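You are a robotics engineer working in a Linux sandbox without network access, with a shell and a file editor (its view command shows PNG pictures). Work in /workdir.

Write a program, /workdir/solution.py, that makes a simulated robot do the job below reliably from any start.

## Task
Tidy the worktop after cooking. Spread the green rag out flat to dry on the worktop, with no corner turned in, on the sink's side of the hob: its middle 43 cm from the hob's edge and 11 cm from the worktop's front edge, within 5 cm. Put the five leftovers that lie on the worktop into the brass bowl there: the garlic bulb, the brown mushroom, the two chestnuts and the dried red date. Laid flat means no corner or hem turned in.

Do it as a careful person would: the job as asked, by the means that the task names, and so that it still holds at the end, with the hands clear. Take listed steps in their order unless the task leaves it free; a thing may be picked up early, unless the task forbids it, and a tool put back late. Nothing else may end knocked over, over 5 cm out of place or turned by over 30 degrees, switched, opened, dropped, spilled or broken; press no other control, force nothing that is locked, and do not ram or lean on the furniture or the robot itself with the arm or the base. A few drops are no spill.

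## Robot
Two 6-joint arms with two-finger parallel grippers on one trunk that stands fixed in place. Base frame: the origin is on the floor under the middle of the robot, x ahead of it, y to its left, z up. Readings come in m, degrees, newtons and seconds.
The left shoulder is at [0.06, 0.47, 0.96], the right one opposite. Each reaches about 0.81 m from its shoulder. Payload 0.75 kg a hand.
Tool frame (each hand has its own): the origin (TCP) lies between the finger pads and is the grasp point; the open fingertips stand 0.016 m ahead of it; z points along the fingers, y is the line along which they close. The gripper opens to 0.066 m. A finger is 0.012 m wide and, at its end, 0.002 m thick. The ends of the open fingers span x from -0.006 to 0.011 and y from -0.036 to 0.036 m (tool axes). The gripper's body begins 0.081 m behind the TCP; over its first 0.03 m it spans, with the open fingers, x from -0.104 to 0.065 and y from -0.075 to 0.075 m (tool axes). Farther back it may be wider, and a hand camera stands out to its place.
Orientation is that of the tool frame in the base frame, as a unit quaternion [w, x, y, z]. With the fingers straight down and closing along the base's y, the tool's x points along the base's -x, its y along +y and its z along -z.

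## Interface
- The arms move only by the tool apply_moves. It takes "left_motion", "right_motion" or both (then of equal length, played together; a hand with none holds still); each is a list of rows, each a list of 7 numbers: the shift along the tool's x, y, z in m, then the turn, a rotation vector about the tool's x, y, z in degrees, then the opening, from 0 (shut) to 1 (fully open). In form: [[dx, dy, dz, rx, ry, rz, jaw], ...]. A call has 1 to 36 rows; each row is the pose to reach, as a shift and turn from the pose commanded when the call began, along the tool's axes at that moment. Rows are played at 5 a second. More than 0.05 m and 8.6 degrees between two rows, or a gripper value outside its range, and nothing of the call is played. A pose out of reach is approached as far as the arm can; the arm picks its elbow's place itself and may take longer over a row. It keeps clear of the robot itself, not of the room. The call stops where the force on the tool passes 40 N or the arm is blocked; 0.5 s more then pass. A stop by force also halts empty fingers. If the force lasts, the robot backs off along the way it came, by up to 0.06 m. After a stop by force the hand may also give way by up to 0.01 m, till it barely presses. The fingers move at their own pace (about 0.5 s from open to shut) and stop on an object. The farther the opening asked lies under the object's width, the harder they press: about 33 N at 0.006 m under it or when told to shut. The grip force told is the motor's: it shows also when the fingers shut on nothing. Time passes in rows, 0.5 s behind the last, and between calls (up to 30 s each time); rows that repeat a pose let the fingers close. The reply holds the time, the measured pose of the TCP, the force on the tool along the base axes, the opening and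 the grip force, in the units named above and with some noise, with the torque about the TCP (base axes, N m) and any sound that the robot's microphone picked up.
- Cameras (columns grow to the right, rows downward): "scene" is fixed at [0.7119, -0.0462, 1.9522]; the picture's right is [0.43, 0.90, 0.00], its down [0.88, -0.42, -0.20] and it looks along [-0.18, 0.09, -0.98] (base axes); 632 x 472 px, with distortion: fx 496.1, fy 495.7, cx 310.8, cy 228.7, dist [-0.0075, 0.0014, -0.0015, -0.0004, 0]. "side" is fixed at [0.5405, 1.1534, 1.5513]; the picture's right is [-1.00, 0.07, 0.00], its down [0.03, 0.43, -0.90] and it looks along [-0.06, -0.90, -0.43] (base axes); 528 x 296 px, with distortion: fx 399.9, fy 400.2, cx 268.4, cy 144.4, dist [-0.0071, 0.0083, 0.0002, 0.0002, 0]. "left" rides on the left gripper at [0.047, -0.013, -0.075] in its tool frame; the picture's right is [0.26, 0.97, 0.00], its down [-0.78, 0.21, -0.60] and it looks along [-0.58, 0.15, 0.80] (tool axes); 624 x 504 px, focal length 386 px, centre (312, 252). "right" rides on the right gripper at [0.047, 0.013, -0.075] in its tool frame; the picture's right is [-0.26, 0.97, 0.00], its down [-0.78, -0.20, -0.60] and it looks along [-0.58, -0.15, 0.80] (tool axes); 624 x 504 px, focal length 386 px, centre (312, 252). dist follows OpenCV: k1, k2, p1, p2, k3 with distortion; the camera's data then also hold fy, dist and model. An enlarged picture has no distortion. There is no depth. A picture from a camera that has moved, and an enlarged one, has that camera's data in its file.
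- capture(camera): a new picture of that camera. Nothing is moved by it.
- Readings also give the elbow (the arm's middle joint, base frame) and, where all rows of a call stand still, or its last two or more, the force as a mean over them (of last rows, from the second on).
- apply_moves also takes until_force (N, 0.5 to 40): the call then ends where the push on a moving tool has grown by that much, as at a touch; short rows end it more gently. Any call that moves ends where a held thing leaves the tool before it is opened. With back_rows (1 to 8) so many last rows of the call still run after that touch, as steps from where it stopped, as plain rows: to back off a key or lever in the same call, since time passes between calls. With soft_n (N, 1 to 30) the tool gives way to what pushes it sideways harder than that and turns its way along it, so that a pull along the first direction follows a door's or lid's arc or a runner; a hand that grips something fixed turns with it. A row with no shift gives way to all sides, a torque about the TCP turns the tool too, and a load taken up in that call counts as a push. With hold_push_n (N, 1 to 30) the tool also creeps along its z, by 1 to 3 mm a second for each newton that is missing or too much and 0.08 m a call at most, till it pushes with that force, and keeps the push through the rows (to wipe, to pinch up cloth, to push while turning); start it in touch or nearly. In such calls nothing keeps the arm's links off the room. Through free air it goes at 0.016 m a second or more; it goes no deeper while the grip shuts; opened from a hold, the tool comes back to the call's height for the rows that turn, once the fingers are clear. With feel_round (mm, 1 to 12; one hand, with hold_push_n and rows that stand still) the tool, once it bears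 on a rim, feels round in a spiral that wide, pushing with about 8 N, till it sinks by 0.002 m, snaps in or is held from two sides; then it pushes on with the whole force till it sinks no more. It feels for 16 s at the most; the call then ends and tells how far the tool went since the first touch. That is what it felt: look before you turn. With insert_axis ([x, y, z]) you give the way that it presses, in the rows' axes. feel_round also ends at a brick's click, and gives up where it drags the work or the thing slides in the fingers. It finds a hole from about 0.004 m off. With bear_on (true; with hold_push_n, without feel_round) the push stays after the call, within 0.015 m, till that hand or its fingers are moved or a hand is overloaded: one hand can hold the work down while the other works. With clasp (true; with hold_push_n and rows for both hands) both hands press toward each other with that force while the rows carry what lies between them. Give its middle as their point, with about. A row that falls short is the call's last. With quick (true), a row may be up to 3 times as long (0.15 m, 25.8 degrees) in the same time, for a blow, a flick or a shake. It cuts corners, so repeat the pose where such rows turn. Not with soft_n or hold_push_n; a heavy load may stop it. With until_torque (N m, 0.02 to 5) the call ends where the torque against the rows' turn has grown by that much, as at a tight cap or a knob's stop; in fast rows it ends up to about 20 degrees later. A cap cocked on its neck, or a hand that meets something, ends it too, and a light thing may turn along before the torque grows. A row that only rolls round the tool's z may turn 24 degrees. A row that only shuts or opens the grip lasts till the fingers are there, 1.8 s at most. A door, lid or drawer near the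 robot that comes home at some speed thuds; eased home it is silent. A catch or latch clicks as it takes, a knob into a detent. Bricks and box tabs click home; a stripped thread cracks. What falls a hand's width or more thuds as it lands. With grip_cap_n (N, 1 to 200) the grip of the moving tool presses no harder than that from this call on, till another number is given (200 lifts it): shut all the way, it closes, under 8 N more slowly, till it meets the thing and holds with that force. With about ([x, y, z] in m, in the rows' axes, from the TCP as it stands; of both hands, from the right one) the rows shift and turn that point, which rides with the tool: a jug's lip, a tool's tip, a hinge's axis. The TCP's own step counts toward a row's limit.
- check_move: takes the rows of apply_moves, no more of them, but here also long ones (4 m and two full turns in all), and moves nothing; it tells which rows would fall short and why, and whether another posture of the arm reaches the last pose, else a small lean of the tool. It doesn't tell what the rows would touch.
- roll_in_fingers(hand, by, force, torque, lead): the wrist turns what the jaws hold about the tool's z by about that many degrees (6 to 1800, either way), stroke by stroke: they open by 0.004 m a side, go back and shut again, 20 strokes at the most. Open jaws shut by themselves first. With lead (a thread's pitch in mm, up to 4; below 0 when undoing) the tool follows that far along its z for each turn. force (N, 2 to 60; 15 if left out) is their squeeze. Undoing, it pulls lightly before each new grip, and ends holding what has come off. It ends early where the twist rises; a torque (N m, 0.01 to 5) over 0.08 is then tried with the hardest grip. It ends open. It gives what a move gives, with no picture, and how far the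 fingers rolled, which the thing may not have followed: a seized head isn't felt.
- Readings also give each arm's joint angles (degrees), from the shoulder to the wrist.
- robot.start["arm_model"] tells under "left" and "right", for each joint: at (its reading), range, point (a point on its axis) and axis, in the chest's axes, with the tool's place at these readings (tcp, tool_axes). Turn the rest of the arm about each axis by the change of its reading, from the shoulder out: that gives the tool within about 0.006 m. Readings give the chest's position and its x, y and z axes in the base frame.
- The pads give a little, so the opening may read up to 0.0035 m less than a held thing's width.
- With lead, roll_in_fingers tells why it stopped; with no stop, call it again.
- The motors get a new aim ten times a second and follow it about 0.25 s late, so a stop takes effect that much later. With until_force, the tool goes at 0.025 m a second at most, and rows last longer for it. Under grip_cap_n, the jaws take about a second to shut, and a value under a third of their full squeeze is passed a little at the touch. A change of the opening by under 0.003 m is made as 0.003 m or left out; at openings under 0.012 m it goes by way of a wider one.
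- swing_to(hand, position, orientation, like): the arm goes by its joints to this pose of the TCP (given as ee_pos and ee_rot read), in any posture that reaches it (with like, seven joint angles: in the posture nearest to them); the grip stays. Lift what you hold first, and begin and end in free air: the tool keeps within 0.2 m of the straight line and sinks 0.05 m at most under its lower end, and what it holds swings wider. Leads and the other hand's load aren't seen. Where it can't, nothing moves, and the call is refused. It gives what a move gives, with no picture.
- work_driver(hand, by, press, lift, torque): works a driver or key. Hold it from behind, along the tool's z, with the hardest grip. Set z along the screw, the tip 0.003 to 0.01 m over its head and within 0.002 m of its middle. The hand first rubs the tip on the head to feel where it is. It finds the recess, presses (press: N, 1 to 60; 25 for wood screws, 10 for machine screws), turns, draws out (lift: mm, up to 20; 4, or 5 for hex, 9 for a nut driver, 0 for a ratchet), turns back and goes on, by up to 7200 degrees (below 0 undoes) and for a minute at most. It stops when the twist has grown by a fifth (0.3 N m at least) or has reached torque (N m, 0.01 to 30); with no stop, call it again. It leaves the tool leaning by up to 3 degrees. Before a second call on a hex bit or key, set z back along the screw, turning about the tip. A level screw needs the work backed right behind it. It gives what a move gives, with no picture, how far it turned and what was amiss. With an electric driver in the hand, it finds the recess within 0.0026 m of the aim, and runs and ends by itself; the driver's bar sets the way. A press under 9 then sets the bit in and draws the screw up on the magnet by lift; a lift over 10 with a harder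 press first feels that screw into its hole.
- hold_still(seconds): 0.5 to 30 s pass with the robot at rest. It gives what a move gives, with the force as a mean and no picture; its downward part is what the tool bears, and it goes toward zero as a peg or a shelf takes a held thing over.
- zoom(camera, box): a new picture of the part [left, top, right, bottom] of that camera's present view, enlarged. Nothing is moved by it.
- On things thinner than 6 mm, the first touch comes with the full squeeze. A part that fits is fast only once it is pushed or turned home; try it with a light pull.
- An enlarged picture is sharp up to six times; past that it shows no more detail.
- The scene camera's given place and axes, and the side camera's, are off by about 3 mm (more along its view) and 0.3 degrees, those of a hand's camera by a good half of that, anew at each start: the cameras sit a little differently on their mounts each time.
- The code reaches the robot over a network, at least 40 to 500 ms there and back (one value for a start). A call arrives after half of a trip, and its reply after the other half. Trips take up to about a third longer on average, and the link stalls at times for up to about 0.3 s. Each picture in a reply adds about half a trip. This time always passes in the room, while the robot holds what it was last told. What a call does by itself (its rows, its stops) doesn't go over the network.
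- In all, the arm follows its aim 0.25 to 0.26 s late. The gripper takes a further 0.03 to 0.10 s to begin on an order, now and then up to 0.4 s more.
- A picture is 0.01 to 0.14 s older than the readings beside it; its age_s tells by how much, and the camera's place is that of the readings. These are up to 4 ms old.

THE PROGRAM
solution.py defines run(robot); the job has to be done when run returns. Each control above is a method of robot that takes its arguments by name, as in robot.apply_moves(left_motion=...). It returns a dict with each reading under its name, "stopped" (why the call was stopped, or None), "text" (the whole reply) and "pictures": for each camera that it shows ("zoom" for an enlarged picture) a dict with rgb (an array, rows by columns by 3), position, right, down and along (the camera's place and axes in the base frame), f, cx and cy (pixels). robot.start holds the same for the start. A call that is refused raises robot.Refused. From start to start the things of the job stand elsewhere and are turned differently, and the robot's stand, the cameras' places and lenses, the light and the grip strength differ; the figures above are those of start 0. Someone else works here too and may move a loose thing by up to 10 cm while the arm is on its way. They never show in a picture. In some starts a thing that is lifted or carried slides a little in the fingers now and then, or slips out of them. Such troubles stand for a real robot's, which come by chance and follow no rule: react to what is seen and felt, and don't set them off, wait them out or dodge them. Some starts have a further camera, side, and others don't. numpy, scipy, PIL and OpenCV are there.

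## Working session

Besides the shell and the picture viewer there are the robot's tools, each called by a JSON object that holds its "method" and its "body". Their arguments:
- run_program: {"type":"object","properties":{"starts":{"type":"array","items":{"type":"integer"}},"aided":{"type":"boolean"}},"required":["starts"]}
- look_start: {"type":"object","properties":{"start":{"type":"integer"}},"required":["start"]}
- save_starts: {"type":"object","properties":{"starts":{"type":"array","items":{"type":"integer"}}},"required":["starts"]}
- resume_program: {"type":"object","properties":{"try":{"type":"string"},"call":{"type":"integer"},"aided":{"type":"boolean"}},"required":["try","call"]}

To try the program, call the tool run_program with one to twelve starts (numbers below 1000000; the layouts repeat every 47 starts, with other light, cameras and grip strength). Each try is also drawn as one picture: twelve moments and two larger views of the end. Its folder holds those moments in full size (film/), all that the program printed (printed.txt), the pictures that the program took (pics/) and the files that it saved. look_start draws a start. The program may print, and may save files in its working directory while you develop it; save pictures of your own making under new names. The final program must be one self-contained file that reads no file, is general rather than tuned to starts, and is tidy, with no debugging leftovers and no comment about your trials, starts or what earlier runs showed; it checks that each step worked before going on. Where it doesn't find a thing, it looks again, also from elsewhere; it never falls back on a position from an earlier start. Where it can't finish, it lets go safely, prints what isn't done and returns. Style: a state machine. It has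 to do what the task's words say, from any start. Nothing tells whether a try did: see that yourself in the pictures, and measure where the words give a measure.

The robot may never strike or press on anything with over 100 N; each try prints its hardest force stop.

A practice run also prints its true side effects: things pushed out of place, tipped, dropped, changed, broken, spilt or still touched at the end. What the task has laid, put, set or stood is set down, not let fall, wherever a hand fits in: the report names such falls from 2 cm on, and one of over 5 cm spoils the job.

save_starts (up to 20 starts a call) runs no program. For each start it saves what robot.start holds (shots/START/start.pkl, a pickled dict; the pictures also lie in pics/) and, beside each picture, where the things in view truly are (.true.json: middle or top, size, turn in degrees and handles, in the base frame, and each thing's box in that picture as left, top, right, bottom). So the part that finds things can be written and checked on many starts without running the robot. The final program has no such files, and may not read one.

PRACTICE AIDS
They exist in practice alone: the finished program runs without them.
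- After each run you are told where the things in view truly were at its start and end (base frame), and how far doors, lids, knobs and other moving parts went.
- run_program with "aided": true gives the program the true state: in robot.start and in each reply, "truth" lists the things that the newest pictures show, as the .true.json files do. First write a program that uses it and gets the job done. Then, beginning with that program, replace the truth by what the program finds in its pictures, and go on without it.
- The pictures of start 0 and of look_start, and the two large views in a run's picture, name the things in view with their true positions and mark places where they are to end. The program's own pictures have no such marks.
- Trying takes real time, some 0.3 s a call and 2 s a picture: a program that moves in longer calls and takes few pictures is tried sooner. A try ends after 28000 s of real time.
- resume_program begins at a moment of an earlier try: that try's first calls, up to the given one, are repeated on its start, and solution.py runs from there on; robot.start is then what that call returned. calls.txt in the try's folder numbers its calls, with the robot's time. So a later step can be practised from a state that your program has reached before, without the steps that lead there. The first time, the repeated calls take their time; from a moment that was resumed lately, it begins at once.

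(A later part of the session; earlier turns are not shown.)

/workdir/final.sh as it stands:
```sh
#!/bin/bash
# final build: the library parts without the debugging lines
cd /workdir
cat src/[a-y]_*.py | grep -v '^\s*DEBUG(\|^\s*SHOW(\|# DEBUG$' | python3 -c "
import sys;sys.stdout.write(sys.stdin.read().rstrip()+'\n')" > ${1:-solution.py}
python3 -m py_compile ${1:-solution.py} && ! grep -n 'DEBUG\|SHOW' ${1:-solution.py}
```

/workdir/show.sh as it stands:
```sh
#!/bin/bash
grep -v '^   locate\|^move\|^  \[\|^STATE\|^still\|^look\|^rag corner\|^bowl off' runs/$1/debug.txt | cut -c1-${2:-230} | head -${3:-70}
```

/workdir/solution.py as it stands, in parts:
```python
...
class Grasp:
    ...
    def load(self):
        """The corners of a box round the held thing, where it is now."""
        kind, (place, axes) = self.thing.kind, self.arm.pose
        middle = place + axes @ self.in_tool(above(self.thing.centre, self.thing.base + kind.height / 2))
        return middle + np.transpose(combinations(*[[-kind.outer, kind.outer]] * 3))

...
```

```bash
cd /workdir && cat src/e_plan.py; ./show.sh 048_start504 200 90; ls runs/048_start504
```

```text
# ---------------------------------------------------------------- choosing poses

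FINGER = ([-0.016, 0.000, 0.025, 0.048],        # at these distances behind the TCP:
          [-0.002, -0.009, -0.020, -0.029],     # a finger's least x,
          [0.008, 0.013, 0.021, 0.028],         # its greatest x
          [0.002, 0.010, 0.022, 0.028])         # and its thickness
TIP = np.array([0.008, 0.0, 0.016])             # the fingertips' lower edge when the tool leans
# Where on the pads a thing's waist may lie, and what it costs to hold it that near their ends.
HOLDS = np.array([[0.002, 0.0, 0.001], [0.003, 0.0, 0.0045], [0.004, 0.0, 0.008], [0.002, 0.0, 0.011]])
HOLD_COSTS = np.array([0.0, 0.3, 0.8, 2.5])
HAND_BODY = np.vstack([np.transpose(combinations(*spans)) for spans in (
    ([-0.028, 0.0, 0.03], np.linspace(-0.075, 0.075, 15), [-0.065]),        # rail
    ([0.045, 0.068], np.linspace(-0.027, 0.027, 6), [-0.066, -0.095]),      # camera
    ([-0.104, -0.07], [-0.03, 0.0, 0.03], [-0.081]),                        # bracket
    ([0.045], [-0.03, -0.01, 0.01, 0.03], [-0.11, -0.13]))])                # wrist
MARGINS = {0.003: np.inf, 0.006: 1.2, 0.010: 0.4}   # what it costs to come closer than this to a thing
MOST_COST, STEM_COST = 18, 10                       # of a grasp that is still tried; of one by the mushroom's stem
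TILTS = np.r_[0:48:4, 48:65:2]
DELAYS = {DATE: 0, CHESTNUT: 1, MUSHROOM: 25, GARLIC: 70}   # big things had better go into the bowl last
HIGH = {DATE: 0.028, CHESTNUT: 0.028, MUSHROOM: 0.036, GARLIC: 0.040}   # let go higher up, a thing may tumble


def hand_points(opening):
    """Points on the outside of a gripper, in its tool frame."""
    points = []
    for back in np.linspace(-0.016, 0.056, 11):
        low, high, thickness = (np.interp(back, FINGER[0], values) for values in FINGER[1:])
        points += [(x, side * (opening / 2 + out * thickness), -back) for side in (-1, 1)
                   for x, out in ((low, 0), (low, 1), ((low + high) / 2, 1), (high, 1), (high, 0.5), (high, 0))]
    return np.vstack([points, HAND_BODY])


def cheapest(costs, count=1):
    """The indices of the lowest finite costs."""
    order = np.argsort(costs)[:count]
    return order[np.isfinite(costs[order])]


class Relief:
    """How high things stand over each place of the worktop."""

    def __init__(self, scene, without=()):
        sheet = self.sheet = scene.sheet
        # Unknown things may stand on whatever isn't bare worktop, such as the hob.
        heights = np.where(depths(~scene.bare & scene.on_top) * sheet.cell > 0.06, 0.2, 0.0)
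        heights = np.maximum(heights, HOB_HEIGHT * (scene.on_top & (scene.worktop.measured(sheet.xy)[..., 1] < 0.002)))
        radii = sheet.distances(scene.bowl.centre)
        heights[radii < BOWL.outer] = np.interp(radii[radii < BOWL.outer], *BOWL_INSIDE)
        heap = tuple(sheet.index(scene.heap).T)
        heights[heap] = np.maximum(heights[heap], HEAP_TOP)
        for thing in scene.things + scene.gathered:
            if thing is not scene.bowl and thing not in without:
                kind, depth = thing.kind, depths(sheet.filled(thing.outline))
                dome = np.sqrt(1 - (1 - depth / max(depth.max(), 1)) ** 2)
                surface = thing.base + kind.waist + dome * (kind.height - kind.waist)
                heights = np.maximum(heights, surface * (depth > 0))
                if kind in (MUSHROOM, GARLIC):
                    stalk = sheet.distances(thing.centre) < 0.01
                    heights[stalk] = np.maximum(heights[stalk], thing.base + (STEM_TOP if kind is MUSHROOM else 0.048))
        self.grids = {0: np.float32(heights)}

    def grid(self, margin):
        if margin not in self.grids:
            heights = self.grids[0]
            things = np.float32((heights + margin) * (heights > RAG.height + 0.001))
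            self.grids[margin] = np.maximum(heights, cv2.dilate(things, disc(round(margin / self.sheet.cell))))
        return self.grids[margin]

    def lifts(self, places, axes, points, margins):
        """For each margin, how far each pose must be raised for these points of the tool to be clear."""
        world = places[:, None] + points @ np.swapaxes(axes, 1, 2)
        floors = self.sheet.read(np.dstack([self.grid(margin) for margin in margins]), world[..., :2])
        return (TOP + floors - world[..., 2:]).max(axis=1).T

    def crowding(self, places, axes, points):
        """The cost of how close these poses bring the points to anything."""
        short = self.lifts(places, axes, points, MARGINS) > 0.0001
        return sum(np.where(too_close, cost, 0) for too_close, cost in zip(short, MARGINS.values()))

    def route(self, poses, points, height):
        """The way through these poses, raised where it must be to keep the points high and clear."""
        legs, way = [], [0.0]
        for start, goal in zip(poses, poses[1:]):
            span = max(length((goal[0] - start[0])[:2]), 0.1 * length(rotation_vector(goal[1] @ start[1].T)))
            parts = np.linspace(0, 1, int(span / 0.006) + 2)
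            legs.append(between(start, goal, parts))
            way += list(way[-1] + span * parts)
        (places, axes), way = map(np.concatenate, zip(*legs)), np.array(way[1:])
        lowest = (points @ np.swapaxes(axes, 1, 2))[..., 2].min(axis=1)
        clear = places[:, 2] + self.lifts(places, axes, points, [0.012])[0]
        least = np.max([places[:, 2], clear, TOP + height - lowest], axis=0)
        least = np.max(least - 1.5 * np.abs(way - way[:, None]), axis=1)
        places[:, 2] = np.minimum(np.maximum.accumulate(least), np.maximum.accumulate(least[::-1])[::-1])
        return list(zip(places, axes))


@dataclass
class Grasp:
    arm: Arm
    thing: Thing
    pose: tuple
    yaw: float
    tilt: float
    width: float
    opening: float
    cost: float
    sink: float             # how far under the pose to aim

    def in_tool(self, points):
        return (points - self.pose[0]) @ self.pose[1]

    def load(self):
        """The corners of a box round the held thing, where it is now."""
        kind, (place, axes) = self.thing.kind, self.arm.pose
        middle = place + axes @ self.in_tool(above(self.thing.centre, self.thing.base + kind.height / 2))
        return middle + np.transpose(combinations(*[[-kind.outer, kind.outer]] * 3))

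    @property
    def force(self):
        """The grip to ask for; on something thin the fingers overshoot it."""
        return 9 if self.width > 0.015 else 5

    @property
    def loosened(self):
        return min(self.width + 0.011, FULL_OPENING)


@dataclass
class Transfer:
    """A grasp and the pose in which to let go, in the bowl or on the worktop."""
    grasp: Grasp
    release: tuple
    into_bowl: bool
    cost: float


@dataclass
class Slide:
    """The poses between which two fingertips, pressed on the rag, move it."""
    arm: Arm
    start: tuple
    end: tuple
    laid: Thing


class Planner:
    """Searches the poses that an arm reaches for those that keep best clear of everything."""

    PRESS_OPENING = 0.05

    def __init__(self, scene, arms, failures):
        self.scene, self.arms, self.failures = scene, arms, failures
        self.bowl_arm = min(arms, key=lambda arm: arm.distance(scene.bowl.centre))

    @staticmethod
    def strain(arm, places, axes, tilts, reach=EASY_STRETCH):
        """The cost of a stretched arm, a straight wrist and a leaning or twisted tool."""
        stretch, bend = arm.posture(places, axes)
        twist = (bearing(axes[..., 1]) - 90 - arm.bearing(places) + 180) % 360 - 180
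        wariness = 1 + 3 * min(arm.stalls, 2)
        cost = (wariness * (np.maximum(stretch - 0.555, 0) / 0.019) ** 2 + np.maximum(22 - bend, 0) / 3
                + (twist / 120) ** 2 + (tilts / 38) ** 2 + np.maximum(tilts - 48, 0) / 10)
        return np.where((stretch < reach) & (bend > 14), cost, np.inf)

    def grasps(self, arm, thing, relief):
        """The best grasp of a thing for each tilt of the tool; a stem, which is easily crushed, is second choice."""
        body = traced(thing.outline, 60), thing.base + thing.kind.waist, thing.base
        found = self.grasps_round(arm, thing, relief, *body)
        if thing.stem is not None and all(grasp.cost > STEM_COST + 2 for grasp in found):
            stem = circle(thing.stem, STEM_RADIUS), STEM_TOP - 0.007, MUSHROOM.height + 0.002
            found += [replace(grasp, cost=grasp.cost + STEM_COST)
                      for grasp in self.grasps_round(arm, thing, relief, *stem)]
        return list({grasp.tilt: grasp for grasp in sorted(found, key=lambda grasp: -grasp.cost)}.values())

    def grasps_round(self, arm, thing, relief, outline, waist, floor):
        """The grasps of an outline at the height of waist, with the fingertips above floor."""
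        centre = centroid(outline)
        floor = max(floor, relief.sheet.read(relief.grid(0), circle(centre, 0.004)).max()) + 0.0005
        yaws, tilts, holds = combinations(arm.bearing(centre) + np.arange(-102, 103, 6), TILTS, range(len(HOLDS)))
        forward, sideways = heading(yaws), heading(yaws + 90)
        ahead, aside = forward @ (outline - centre).T, sideways @ (outline - centre).T
        widths = np.ptp(aside, axis=1)
        # The pads meet the outline at its outermost points, which should face each other.
        first, second = (np.average(ahead, axis=1, weights=np.exp(side * aside / 0.0008)) for side in (1, -1))
        xy = (centre + forward * np.clip((first + second) / 2, -0.004, 0.004)[:, None]
              + sideways * (aside.max(axis=1) - widths / 2)[:, None])
        axes = tool_axes(yaws, tilts)
        places = above(xy, waist) - np.einsum("nij,nj->ni", axes, HOLDS[holds])
        rise = np.maximum(TOP + floor - (places + axes @ TIP)[:, 2], 0)
        places[:, 2] += rise
        base_cost = (self.strain(arm, places, axes, tilts, FULL_STRETCH) + HOLD_COSTS[holds] + (rise / 0.0012) ** 2
                     + ((first - second) / (0.3 * widths)) ** 2 + (widths - widths.min()) / 0.012)
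        for failed in self.failures:
            if thing.lies_like(failed.thing):
                base_cost += 1.5 + 3 * (failed.arm is arm) * (heading(failed.yaw) @ forward.T > 0.95)
        # Rounded things squeeze out of fingers that stay high, so these may as well touch the bare worktop.
        sink = 0.002 * (floor < 0.001)
        found, last_resort = [], 20 * (arm.posture(places, axes)[0] > EASY_STRETCH)
        for room in (0.012, 0.009, 0.006):
            openings = np.minimum(np.round((widths + 2 * room) / 0.003) * 0.003, FULL_OPENING)
            costs = base_cost + (0.0055 / np.maximum((openings - widths) / 2, 1e-4)) ** 3
            for opening in np.unique(openings):
                chosen = (openings == opening) & (costs < MOST_COST)
                costs[chosen] += relief.crowding(places[chosen], axes[chosen], hand_points(opening))
            found += [Grasp(arm, thing, (places[i], axes[i]), yaws[i], tilts[i], widths[i], openings[i],
                            costs[i] + last_resort[i], sink) for i in np.flatnonzero(costs < MOST_COST)]
        return found

    def releases(self, grasp, spots, height, tilts, relief):
        """The best pose to let go at each spot, reached from this height, and its cost, which grows with the fall."""
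        spot, turns, tilts = combinations(np.arange(len(spots)), np.arange(-75, 76, 15), tilts)
        axes = tool_axes(grasp.arm.bearing(spots[spot]) + turns, tilts)
        thing = grasp.thing
        places = above(spots[spot], height) - axes @ grasp.in_tool(above(thing.centre, thing.base + thing.kind.waist))
        costs = self.strain(grasp.arm, places, axes, tilts) + ((tilts - grasp.tilt) / 40) ** 2
        ok = np.isfinite(costs)
        resting, load_clear = relief.lifts(places[ok], axes[ok], grasp.in_tool(thing.underside()), [0, 0.003])
        hand = hand_points(grasp.loosened)
        lift = np.maximum(np.maximum(load_clear, resting + 0.001), relief.lifts(places[ok], axes[ok], hand, [0.004])[0])
        places[ok, 2] += lift
        fall = np.where(lift - resting < 0.035, lift - resting, np.inf)
        rest = height + resting - thing.kind.waist
        costs[ok] += (fall / 0.012) ** 2 + rest / 0.012 + relief.crowding(places[ok], axes[ok], hand) / 2
        too_high = rest + fall - HIGH[thing.kind]
        costs[ok] += np.clip(too_high, 0, 0.016) / 0.002 + 40 * (too_high > 0.016)
        best = np.argmin(costs.reshape(len(spots), -1), axis=1) + np.arange(len(spots)) * (len(spot) // len(spots))
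        return costs[best], list(zip(places[best], axes[best]))

    def into_bowl(self, arm, thing, relief):
        grasps = self.grasps(arm, thing, relief)
        if not grasps:
            return None
        grasp = min(grasps, key=lambda grasp: grasp.cost)
        centre, widest = self.scene.bowl.centre, min(BOWL.outer - 0.006 - thing.kind.outer, 0.032)
        spots = np.vstack([circle(centre, share * widest, count)
                           for share, count in ((0, 1), (0.4, 6), (0.75, 10), (1, 14))])
        costs, poses = self.releases(grasp, spots, 0.06, np.arange(0, 65, 8), relief)
        if thing.kind is MUSHROOM:      # it has to leave room for the garlic
            costs += (widest - length(spots - centre)) / 0.006
        for best in cheapest(costs):
            return Transfer(grasp, poses[best], True, grasp.cost + costs[best])

    def onto_worktop(self, arm, thing, relief, taken):
        """Sets a thing down off the taken cells, where the arm nearest to the bowl gets at it best."""
        scene, sheet = self.scene, self.scene.sheet
        spots = scene.worktop.area(np.arange(thing.kind.inner + 0.003, 0.25, 0.008), np.arange(0.05, 0.7, 0.008))
        room = depths((scene.bare | ~scene.on_top) & (relief.grid(0) == 0) & ~taken) * sheet.cell
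        spots = spots[(sheet.read(room, spots) > thing.kind.outer + 0.001) & (arm.distance(spots) < 0.735)
                      & (length(spots - thing.centre) > 0.02)]
        far = self.bowl_arm.distance(spots)
        guesses = ((np.maximum(far - 0.58, 0) / 0.07) ** 2 + 40 * (far > 0.755)
                   + length(spots - scene.bowl.centre) / 0.2 + (0.037 / scene.worktop.measured(spots)[:, 0]) ** 3)
        order = np.argsort(guesses)
        likely = np.r_[order[:100], order[100:900:8]]
        spots, guesses = spots[likely], guesses[likely]
        options = {}
        for grasp in self.grasps(arm, thing, relief) if len(spots) else []:
            costs, poses = self.releases(grasp, spots, 0.025, [grasp.tilt], relief)
            for spot in np.flatnonzero(costs < 8):
                option = Transfer(grasp, poses[spot], False, grasp.cost + costs[spot] + guesses[spot])
                options[spot] = min(option, options.get(spot, option), key=lambda option: option.cost)
        best = None
        for count, spot in enumerate(sorted(options, key=lambda spot: options[spot].cost)[:48]):
            option = options[spot]
            if count >= 16 and best.cost < option.cost + 12:
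                break
            turn = bearing(option.release[1][:, 1]) - 90 - option.grasp.yaw
            onward = self.into_bowl(self.bowl_arm, thing.moved(spots[spot], turn), relief)
            option.cost += (onward.cost if onward else 80) - guesses[spot] / 2
            best = min(option, best or option, key=lambda option: option.cost)
        return best

    def next_transfer(self):
        """The next step toward getting a thing into the bowl: straight there, or to a better place first."""
        def score(option):
            return option.cost + DELAYS[option.grasp.thing.kind]

        best = None
        for thing in sorted(self.scene.loose, key=lambda thing: DELAYS[thing.kind]):
            if best and score(best) < DELAYS[thing.kind] + 2:
                break
            relief = Relief(self.scene, without=[thing])
            options = [self.into_bowl(arm, thing, relief) for arm in self.arms]
            if all(option is None or option.cost > 7 for option in options):
                options += [self.onto_worktop(arm, thing, relief, np.zeros_like(self.scene.bare)) for arm in self.arms]
            DEBUG("  options", thing.kind.name, [o and (o.grasp.arm.hand[0], o.into_bowl, round(float(o.grasp.cost), 1), round(float(o.cost), 1)) for o in options])
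            best = min(filter(None, [best, *options]), key=score, default=None)
        return best

    def set_aside(self, thing, taken):
        relief = Relief(self.scene, without=[thing])
        options = [self.onto_worktop(arm, thing, relief, taken) for arm in self.arms]
        return min(filter(None, options), key=lambda option: option.cost, default=None)

    def swept(self, laid):
        """The cells that the rag passes on its way to lie like this."""
        return grown(self.scene.sheet.filled(hull(np.vstack([self.scene.rag.outline, laid.outline]))), 6)

    def in_the_way(self, laid):
        swept = self.swept(laid)
        return [thing for thing in self.scene.loose if self.scene.sheet.read(swept, traced(thing.outline, 24)).any()]

    def next_slide(self):
        """How to slide the rag to its place, or as near to it as the bowl and the arms' reach allow."""
        scene, rag = self.scene, self.scene.rag
        skew = (bearing(scene.worktop.along) - bearing(sides(rag.outline)[1]) + 90) % 180 - 90
        shifts = np.transpose(combinations([-0.01, 0, 0.012, 0.024], [-0.012, 0, 0.012, 0.024]))
        for shift in sorted(shifts, key=length):
            turn = np.clip(skew, -20, 20)
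            laid = rag.moved(scene.worktop.place(*(shift + [RAG_FROM_FRONT, RAG_FROM_HOB])), turn)
            if scene.sheet.distances(scene.bowl.centre)[self.swept(laid)].min() < 0.05:
                continue
            relief = Relief(scene, without=[rag, *self.in_the_way(laid)])
            options = [option for arm in self.arms for option in self.presses(arm, laid, turn, relief)]
            if options:
                return min(options, key=lambda option: option[0])[1]

    def presses(self, arm, laid, turn, relief):
        """The cost of an arm's best way to slide the rag, and that way; pressing ahead of the middle is best."""
        rag = self.scene.rag
        way = bearing(laid.centre - rag.centre)
        ahead, aside, yaws, tilts = combinations(np.arange(0, 0.051, 0.01), np.arange(-0.02, 0.021, 0.01),
                                                 arm.bearing(laid.centre) - turn + np.arange(-30, 31, 10), TILTS[2:])
        offsets = np.outer(ahead, heading(way)) + np.outer(aside, heading(way + 90))
        inset = depths(self.scene.sheet.filled(rag.outline)) * self.scene.sheet.cell
        costs = ((0.035 - ahead) / 0.025) ** 2 + (aside / 0.02) ** 2
        for side in (-1, 1):
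            fingers = rag.centre + offsets + side * self.PRESS_OPENING / 2 * heading(yaws + 90)
            costs[self.scene.sheet.read(inset, fingers) < 0.014] = np.inf
        poses = []
        for part in np.linspace(0, 1, 9):
            axes = tool_axes(yaws + part * turn, tilts)
            xy = rag.centre + part * (laid.centre - rag.centre) + offsets @ heading([part * turn, part * turn + 90])
            poses.append((above(xy, RAG.height) - axes @ TIP, axes))
        costs += np.max([self.strain(arm, *pose, tilts) for pose in poses], axis=0)
        ok = np.isfinite(costs)
        hand = hand_points(self.PRESS_OPENING)
        costs[ok] += np.max([relief.crowding(places[ok] - 0.002 * UP, axes[ok], hand)
                             for places, axes in poses], axis=0)
        return [(costs[i], Slide(arm, *[(places[i], axes[i]) for places, axes in (poses[0], poses[-1])], laid))
                for i in cheapest(costs)]
SURVEY 0 rag (array([0.088, 0.643]), array([0.102, 0.151], dtype=float32)) bowl [ 0.562 -0.162] [('date', 0.532, -0.324), ('mushroom', 0.631, -0.004), ('chestnut', 0.531, 0.084), ('chestnut', 0.53, 0.
PLAN mushroom right worktop at [ 0.627 -0.006  0.9  ] yaw 33 tilt 52 width 0.053 open 0.066 cost 6.1 15.3 release [ 0.63  -0.279  0.901] tilt 52.0
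settle miss [-0.6 -1.1  0.2] 1
grip right 0.0 t 26.1 jaw 0.047 6.8
settle miss [-0.2 -0.8  0.6] 1
grip right 0.06 t 38.4 jaw 0.0601 0.1
SURVEY 1 rag (array([0.088, 0.643]), array([0.102, 0.151], dtype=float32)) bowl [ 0.562 -0.162] [('date', 0.532, -0.324), ('mushroom', 0.632, -0.277), ('chestnut', 0.531, 0.084), ('chestnut', 0.53, 0.
PLAN slide left [0.604 0.248 0.901] [0.624 0.036 0.901] tilt 48.0
press miss [ 2.   0.1 -0.9]
slide miss [ 3.8 -0.2 -0.5]
SURVEY 2 rag (array([0.113, 0.427]), array([0.101, 0.15 ], dtype=float32)) bowl [ 0.562 -0.162] [('date', 0.532, -0.324), ('mushroom', 0.632, -0.277), ('chestnut', 0.531, 0.084), ('chestnut', 0.53, 0.
  options date [None, ('r', True, 1.6, 4.0)]
  options chestnut [None, ('r', True, 29.1, 32.0), ('l', False, 2.7, 11.8), ('r', False, 29.1, 36.5)]
  options chestnut [None, ('r', True, 2.7, 5.3)]
PLAN date right bowl at [ 0.535 -0.324  0.896] yaw -1 tilt 0 width 0.021 open 0.039 cost 1.6 4.0 release [ 0.568 -0.151  0.909] tilt 24.0
settle miss [0.1 1.2 4.2] 2
grip right 0.0 t 91.4 jaw 0.0197 5.6
settle miss [-0.8  1.3  0.4] 1
grip right 0.03269999999999999 t 103.3 jaw 0.0332 0.1
SURVEY 3 rag (array([0.112, 0.427]), array([0.1 , 0.15], dtype=float32)) bowl [ 0.562 -0.162] [('mushroom', 0.632, -0.277), ('chestnut', 0.531, 0.084), ('chestnut', 0.53, 0.028), ('garlic', 0.539, -0.
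  options chestnut [None, ('r', True, 29.0, 32.2), ('l', False, 2.7, 12.3), ('r', False, 29.0, 36.8)]
  options chestnut [None, ('r', True, 2.6, 5.6)]
PLAN chestnut right bowl at [0.529 0.029 0.898] yaw 47 tilt 44 width 0.03 open 0.054 cost 2.6 5.6 release [ 0.563 -0.159  0.925] tilt 24.0
settle miss [0.8 0.8 1.8] 1
grip right 0.0 t 128.7 jaw 0.0279 8.1
settle miss [ 1.  -1.3  2.2] 1
grip right 0.040900000000000006 t 140.8 jaw 0.0409 0.1
SURVEY 4 rag (array([0.113, 0.427]), array([0.101, 0.15 ], dtype=float32)) bowl [ 0.562 -0.162] [('mushroom', 0.632, -0.277), ('chestnut', 0.531, 0.084), ('garlic', 0.539, -0.255)] in: []
  options chestnut [None, ('r', True, 5.0, 8.6), ('l', False, 2.1, 11.5), ('r', False, 5.3, 14.8)]
PLAN chestnut right bowl at [0.528 0.084 0.897] yaw 44 tilt 54 width 0.031 open 0.054 cost 5.0 8.6 release [ 0.568 -0.148  0.925] tilt 24.0
settle miss [0.2 1.5 1.4] 1
grip right 0.0 t 165.4 jaw 0.0273 8.0
settle miss [-0.5 -0.4 -0.7] 1
grip right 0.0403 t 177.7 jaw 0.0403 0.1
SURVEY 5 rag (array([0.113, 0.427]), array([0.101, 0.149], dtype=float32)) bowl [ 0.562 -0.162] [('mushroom', 0.632, -0.277), ('garlic', 0.539, -0.255)] in: []
  options mushroom [None, ('r', True, 1.8, 6.7)]
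PLAN mushroom right bowl at [ 0.633 -0.277  0.901] yaw 31 tilt 24 width 0.053 open 0.066 cost 1.8 6.7 release [ 0.578 -0.15   0.929] tilt 32.0
settle miss [ 0.1 -1.   1.1] 1
grip right 0.0 t 198.4 jaw 0.0466 6.0
settle miss [0.6 0.4 2.4] 1
grip right 0.0596 t 208.7 jaw 0.0594 0.1
SURVEY 6 rag (array([0.113, 0.427]), array([0.101, 0.15 ], dtype=float32)) bowl [ 0.562 -0.162] [('garlic', 0.539, -0.255)] in: ['mushroom']
  options garlic [None, ('r', True, 0.7, 5.2)]
PLAN garlic right bowl at [ 0.541 -0.251  0.899] yaw 60 tilt 16 width 0.049 open 0.066 cost 0.7 5.2 release [ 0.543 -0.171  0.939] tilt 16.0
settle miss [0.7 1.4 3. ] 2
grip right 0.0 t 232.1 jaw 0.0456 8.4
settle miss [-0.1  0.4  3.8] 1
grip right 0.0586 t 242.5 jaw 0.0586 0.1
SURVEY 7 rag (array([0.113, 0.427]), array([0.1 , 0.15], dtype=float32)) bowl [ 0.562 -0.162] [] in: ['mushroom', 'garlic']
calls.txt
debug.txt
film
film.png
log.pkl
pics
printed.txt
solution.py
survey00.jpg
survey01.jpg
survey02.jpg
survey03.jpg
survey04.jpg
survey05.jpg
survey06.jpg
survey07.jpg
```

```bash
cd /workdir && python3 -c "
import cv2,numpy as np
ims=[cv2.imread(f'runs/048_start504/survey0{i}.jpg') for i in (3,4,5,6,7)]
print(ims[0].shape)
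" ; ls runs/048_start504/pics | tail -30; cat src/z_debug.py
```

```text
(302, 881, 3)
125_right.json
125_right.png
126_scene.json
126_scene.png
133_scene.json
133_scene.png
134_zoom.json
134_zoom.png
135_zoom.json
135_zoom.png
136_zoom.json
136_zoom.png
138_right.json
138_right.png
139_scene.json
139_scene.png
144_scene.json
144_scene.png
146_right.json
146_right.png
147_scene.json
147_scene.png
153_scene.json
153_scene.png
154_zoom.json
154_zoom.png
155_zoom.json
155_zoom.png
156_zoom.json
156_zoom.png


import pickle, os, traceback, time
np.set_printoptions(suppress=True, linewidth=220)
_LOG = []
def DEBUG(*a):
    if _LOG: print(*a, file=_LOG[0], flush=True)
    elif os.environ.get("DBG"): print(*a)
def draw(sc, pics, tag):
    im = np.clip(mosaic(sc.sheet, pics) * 200, 0, 255).astype(np.uint8)[:, :, ::-1].copy()
    def poly(o, c, h):
        o = o + (o - sc.eye[:2]) * h / (sc.eye[2] - TOP - h)
        cv2.polylines(im, [sc.sheet.index(o)[:, ::-1].astype(np.int32)], True, c, 1)
    for t in [sc.bowl, sc.rag] + sc.loose + sc.gathered:
        if t is not None:
            poly(t.outline, {'date': (255, 255, 0), 'chestnut': (0, 255, 255), 'mushroom': (255, 0, 0), 'garlic': (0, 0, 255)}.get(t.kind.name, (0, 255, 0)), t.base + t.kind.waist)
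            if t.stem is not None: poly(circle(t.stem, .006), (0, 0, 255), STEM_TOP + t.base)
    poly(circle(sc.worktop.place(.11, .43), .004), (255, 0, 255), 0)
    im = im[::-1, ::-1][70:].copy(); cv2.putText(im, str(tag), (5, 25), 0, 0.9, (0, 0, 255), 2); return im
_N = [0]
def SHOW(sc, pics):
    if _LOG:
        cv2.imwrite(f"survey{_N[0]:02d}.jpg", draw(sc, pics, _N[0])); _N[0] += 1
        DEBUG("SURVEY", _N[0] - 1, "rag", sc.rag and (sc.worktop.measured(sc.rag.centre).round(3), length(np.array(sides(sc.rag.outline))).round(3)), "bowl", sc.bowl and sc.bowl.centre.round(3), [(t.kind.name, *t.centre.round(3).tolist()) for t in sc.loose], "in:", [t.kind.name for t in sc.gathered])
class Rec:
    def __init__(s, robot):
        s.t0 = time.time(); s._r = robot; s.start = robot.start; s.Refused = robot.Refused; s.log = [("start", {}, robot.start)]
    def __getattr__(s, n):
        f = getattr(s._r, n)
        def g(**k):
            if len(s.log) > 700 or time.time() - s.t0 > 1500: raise SystemError("watchdog")
            r = f(**k); q = dict(r)
            q["pictures"] = {c: dict(p, rgb=cv2.imencode(".webp", p["rgb"], [cv2.IMWRITE_WEBP_QUALITY, 101])[1] if False else None) for c, p in r.get("pictures", {}).items()}
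            s.log.append((n, k, q)); DEBUG(f"  [{len(s.log) - 1} {n}]") if n != "apply_moves" and n != "zoom" else None
            if n == "capture" and k["camera"] == "scene" and "truth" in r:
                DEBUG("TRUTH", [(t["name"].split()[-1], *t["centre"], t.get("tilt", t.get("lies_open"))) for t in r["truth"] if "centre" in t])
            return r
        return g
if "run" in globals():
    _run = run
    def run(robot):
        _LOG.append(open("debug.txt", "w")); rec = Rec(robot)
        try:
            import signal
            def boom(*a): raise SystemError("alarm")
            signal.signal(signal.SIGALRM, boom); signal.alarm(1600)
        except Exception as e: DEBUG("no alarm", e)
        try: _run(rec)
        except Exception: DEBUG(traceback.format_exc()); raise
        finally: pickle.dump(rec.log, open("log.pkl", "wb"))
```

```bash
cd /workdir && mkdir -p v && python3 -c "
import cv2,numpy as np
ims=[cv2.imread(f'runs/048_start504/survey0{i}.jpg') for i in (3,4,5,6,7)]
out=np.hstack([cv2.resize(im[100:302,520:720],None,fx=1.6,fy=1.6,interpolation=cv2.INTER_CUBIC) for im in ims])
cv2.imwrite('v/b504.png',out)
"
```

```text
(no output)
```

View /workdir/v/b504.png

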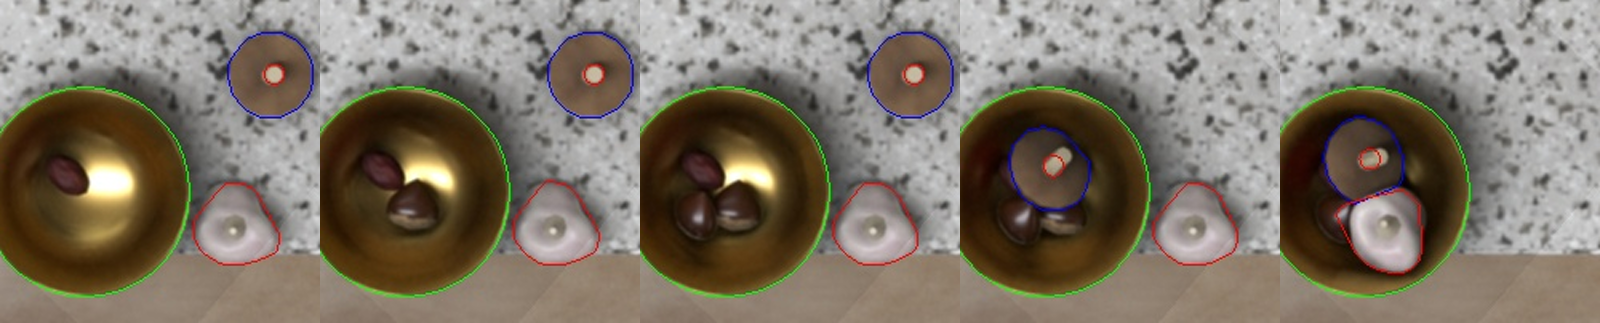

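```bash
cd /workdir && ls shots | wc -l && python3 - <<'E'
import json,glob,collections
c=collections.Counter()
for f in sorted(glob.glob('shots/*/**/*scene*.true.json',recursive=True)):
    d=json.load(open(f))
    things=d if isinstance(d,list) else d.get('things',d)
    for t in things:
        if 'rag' in t.get('name',''):
            c[(t.get('lies_open'),)]+=1; last=t
print(c,last)
E
./final.sh; awk 'length>120' solution.py | wc -l; wc -l solution.py; grep -n "stalls" solution.py
```

```text
120
Counter({(1.0,): 120}) {'name': 'green rag', 'centre': [0.56, 0.249, 0.881], 'corners': [[0.625, 0.189, 0.881], [0.591, 0.331, 0.881], [0.495, 0.309, 0.881], [0.528, 0.166, 0.881]], 'top_z': 0.886, 'own_corners': [[0.495, 0.309, 0.881], [0.528, 0.166, 0.881], [0.625, 0.189, 0.881], [0.591, 0.331, 0.881]], 'lies_open': 1.0, 'box': [401, 166, 464, 231]}
0
1399 solution.py
593:        self.jaw, self.reach, self.stalls = FULL_OPENING, EASY_STRETCH, 0
786:            self.stalls += "force" in reply["stopped"]
949:        wariness = 1 + 3 * min(arm.stalls, 2)
```

{"method": "run_program", "body": {"starts": [611]}}

```text
start 611: the program ran to its end; ended at 256 s after 157 calls; force stops 0; side effects: garlic bulb was let fall 3 cm into its place; picture: runs/049_start611/film.png
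truly, at the start (base frame, m): green rag middle [0.56, 0.299, 0.881], its own corners [[0.495, 0.359, 0.881], [0.528, 0.216, 0.881], [0.625, 0.239, 0.881], [0.591, 0.381, 0.881]], 100% lying open; worktop top [0.64, -0.1, 0.88], turned -90.0 degrees; dried jujube middle [0.485, -0.275, 0.888], turned -90.0 degrees; brass bowl middle [0.515, -0.114, 0.908], turned -90.0 degrees; garlic bulb middle [0.597, -0.22, 0.898], turned -6.0 degrees; shiitake mushroom middle [0.566, 0.041, 0.897], turned -33.0 degrees; chestnut middle [0.485, 0.075, 0.89], turned -90.0 degrees; chestnut middle [0.485, 0.13, 0.89], turned -90.0 degrees
truly, at the end (base frame, m): green rag middle [0.587, 0.089, 0.881], its own corners [[0.538, 0.163, 0.881], [0.537, 0.015, 0.881], [0.636, 0.015, 0.881], [0.636, 0.162, 0.881]], 100% lying open; worktop top [0.64, -0.1, 0.88], turned -90.0 degrees; dried jujube middle [0.514, -0.117, 0.892], turned -58.0 degrees; brass bowl middle [0.515, -0.114, 0.908], turned -90.0 degrees; garlic bulb middle [0.518, -0.133, 0.911], turned 46.0 degrees; shiitake mushroom middle [0.51, -0.093, 0.917], turned -16.0 degrees; chestnut middle [0.532, -0.097, 0.893], turned -4.0 degrees; chestnut middle [0.489, -0.117, 0.899], turned -75.0 degrees
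truly, parts that move: top kitchen drawer slides from 0 (shut) to 400 (open) mm: 0 at the start, 0 to 0 on the way, 0 at the end; tap lever turns from 0 (shut) to 55 (open) degrees: 0 at the start, 0 to 0 on the way, 0 at the end
The rag is laid out and the leftovers are in the bowl.
```

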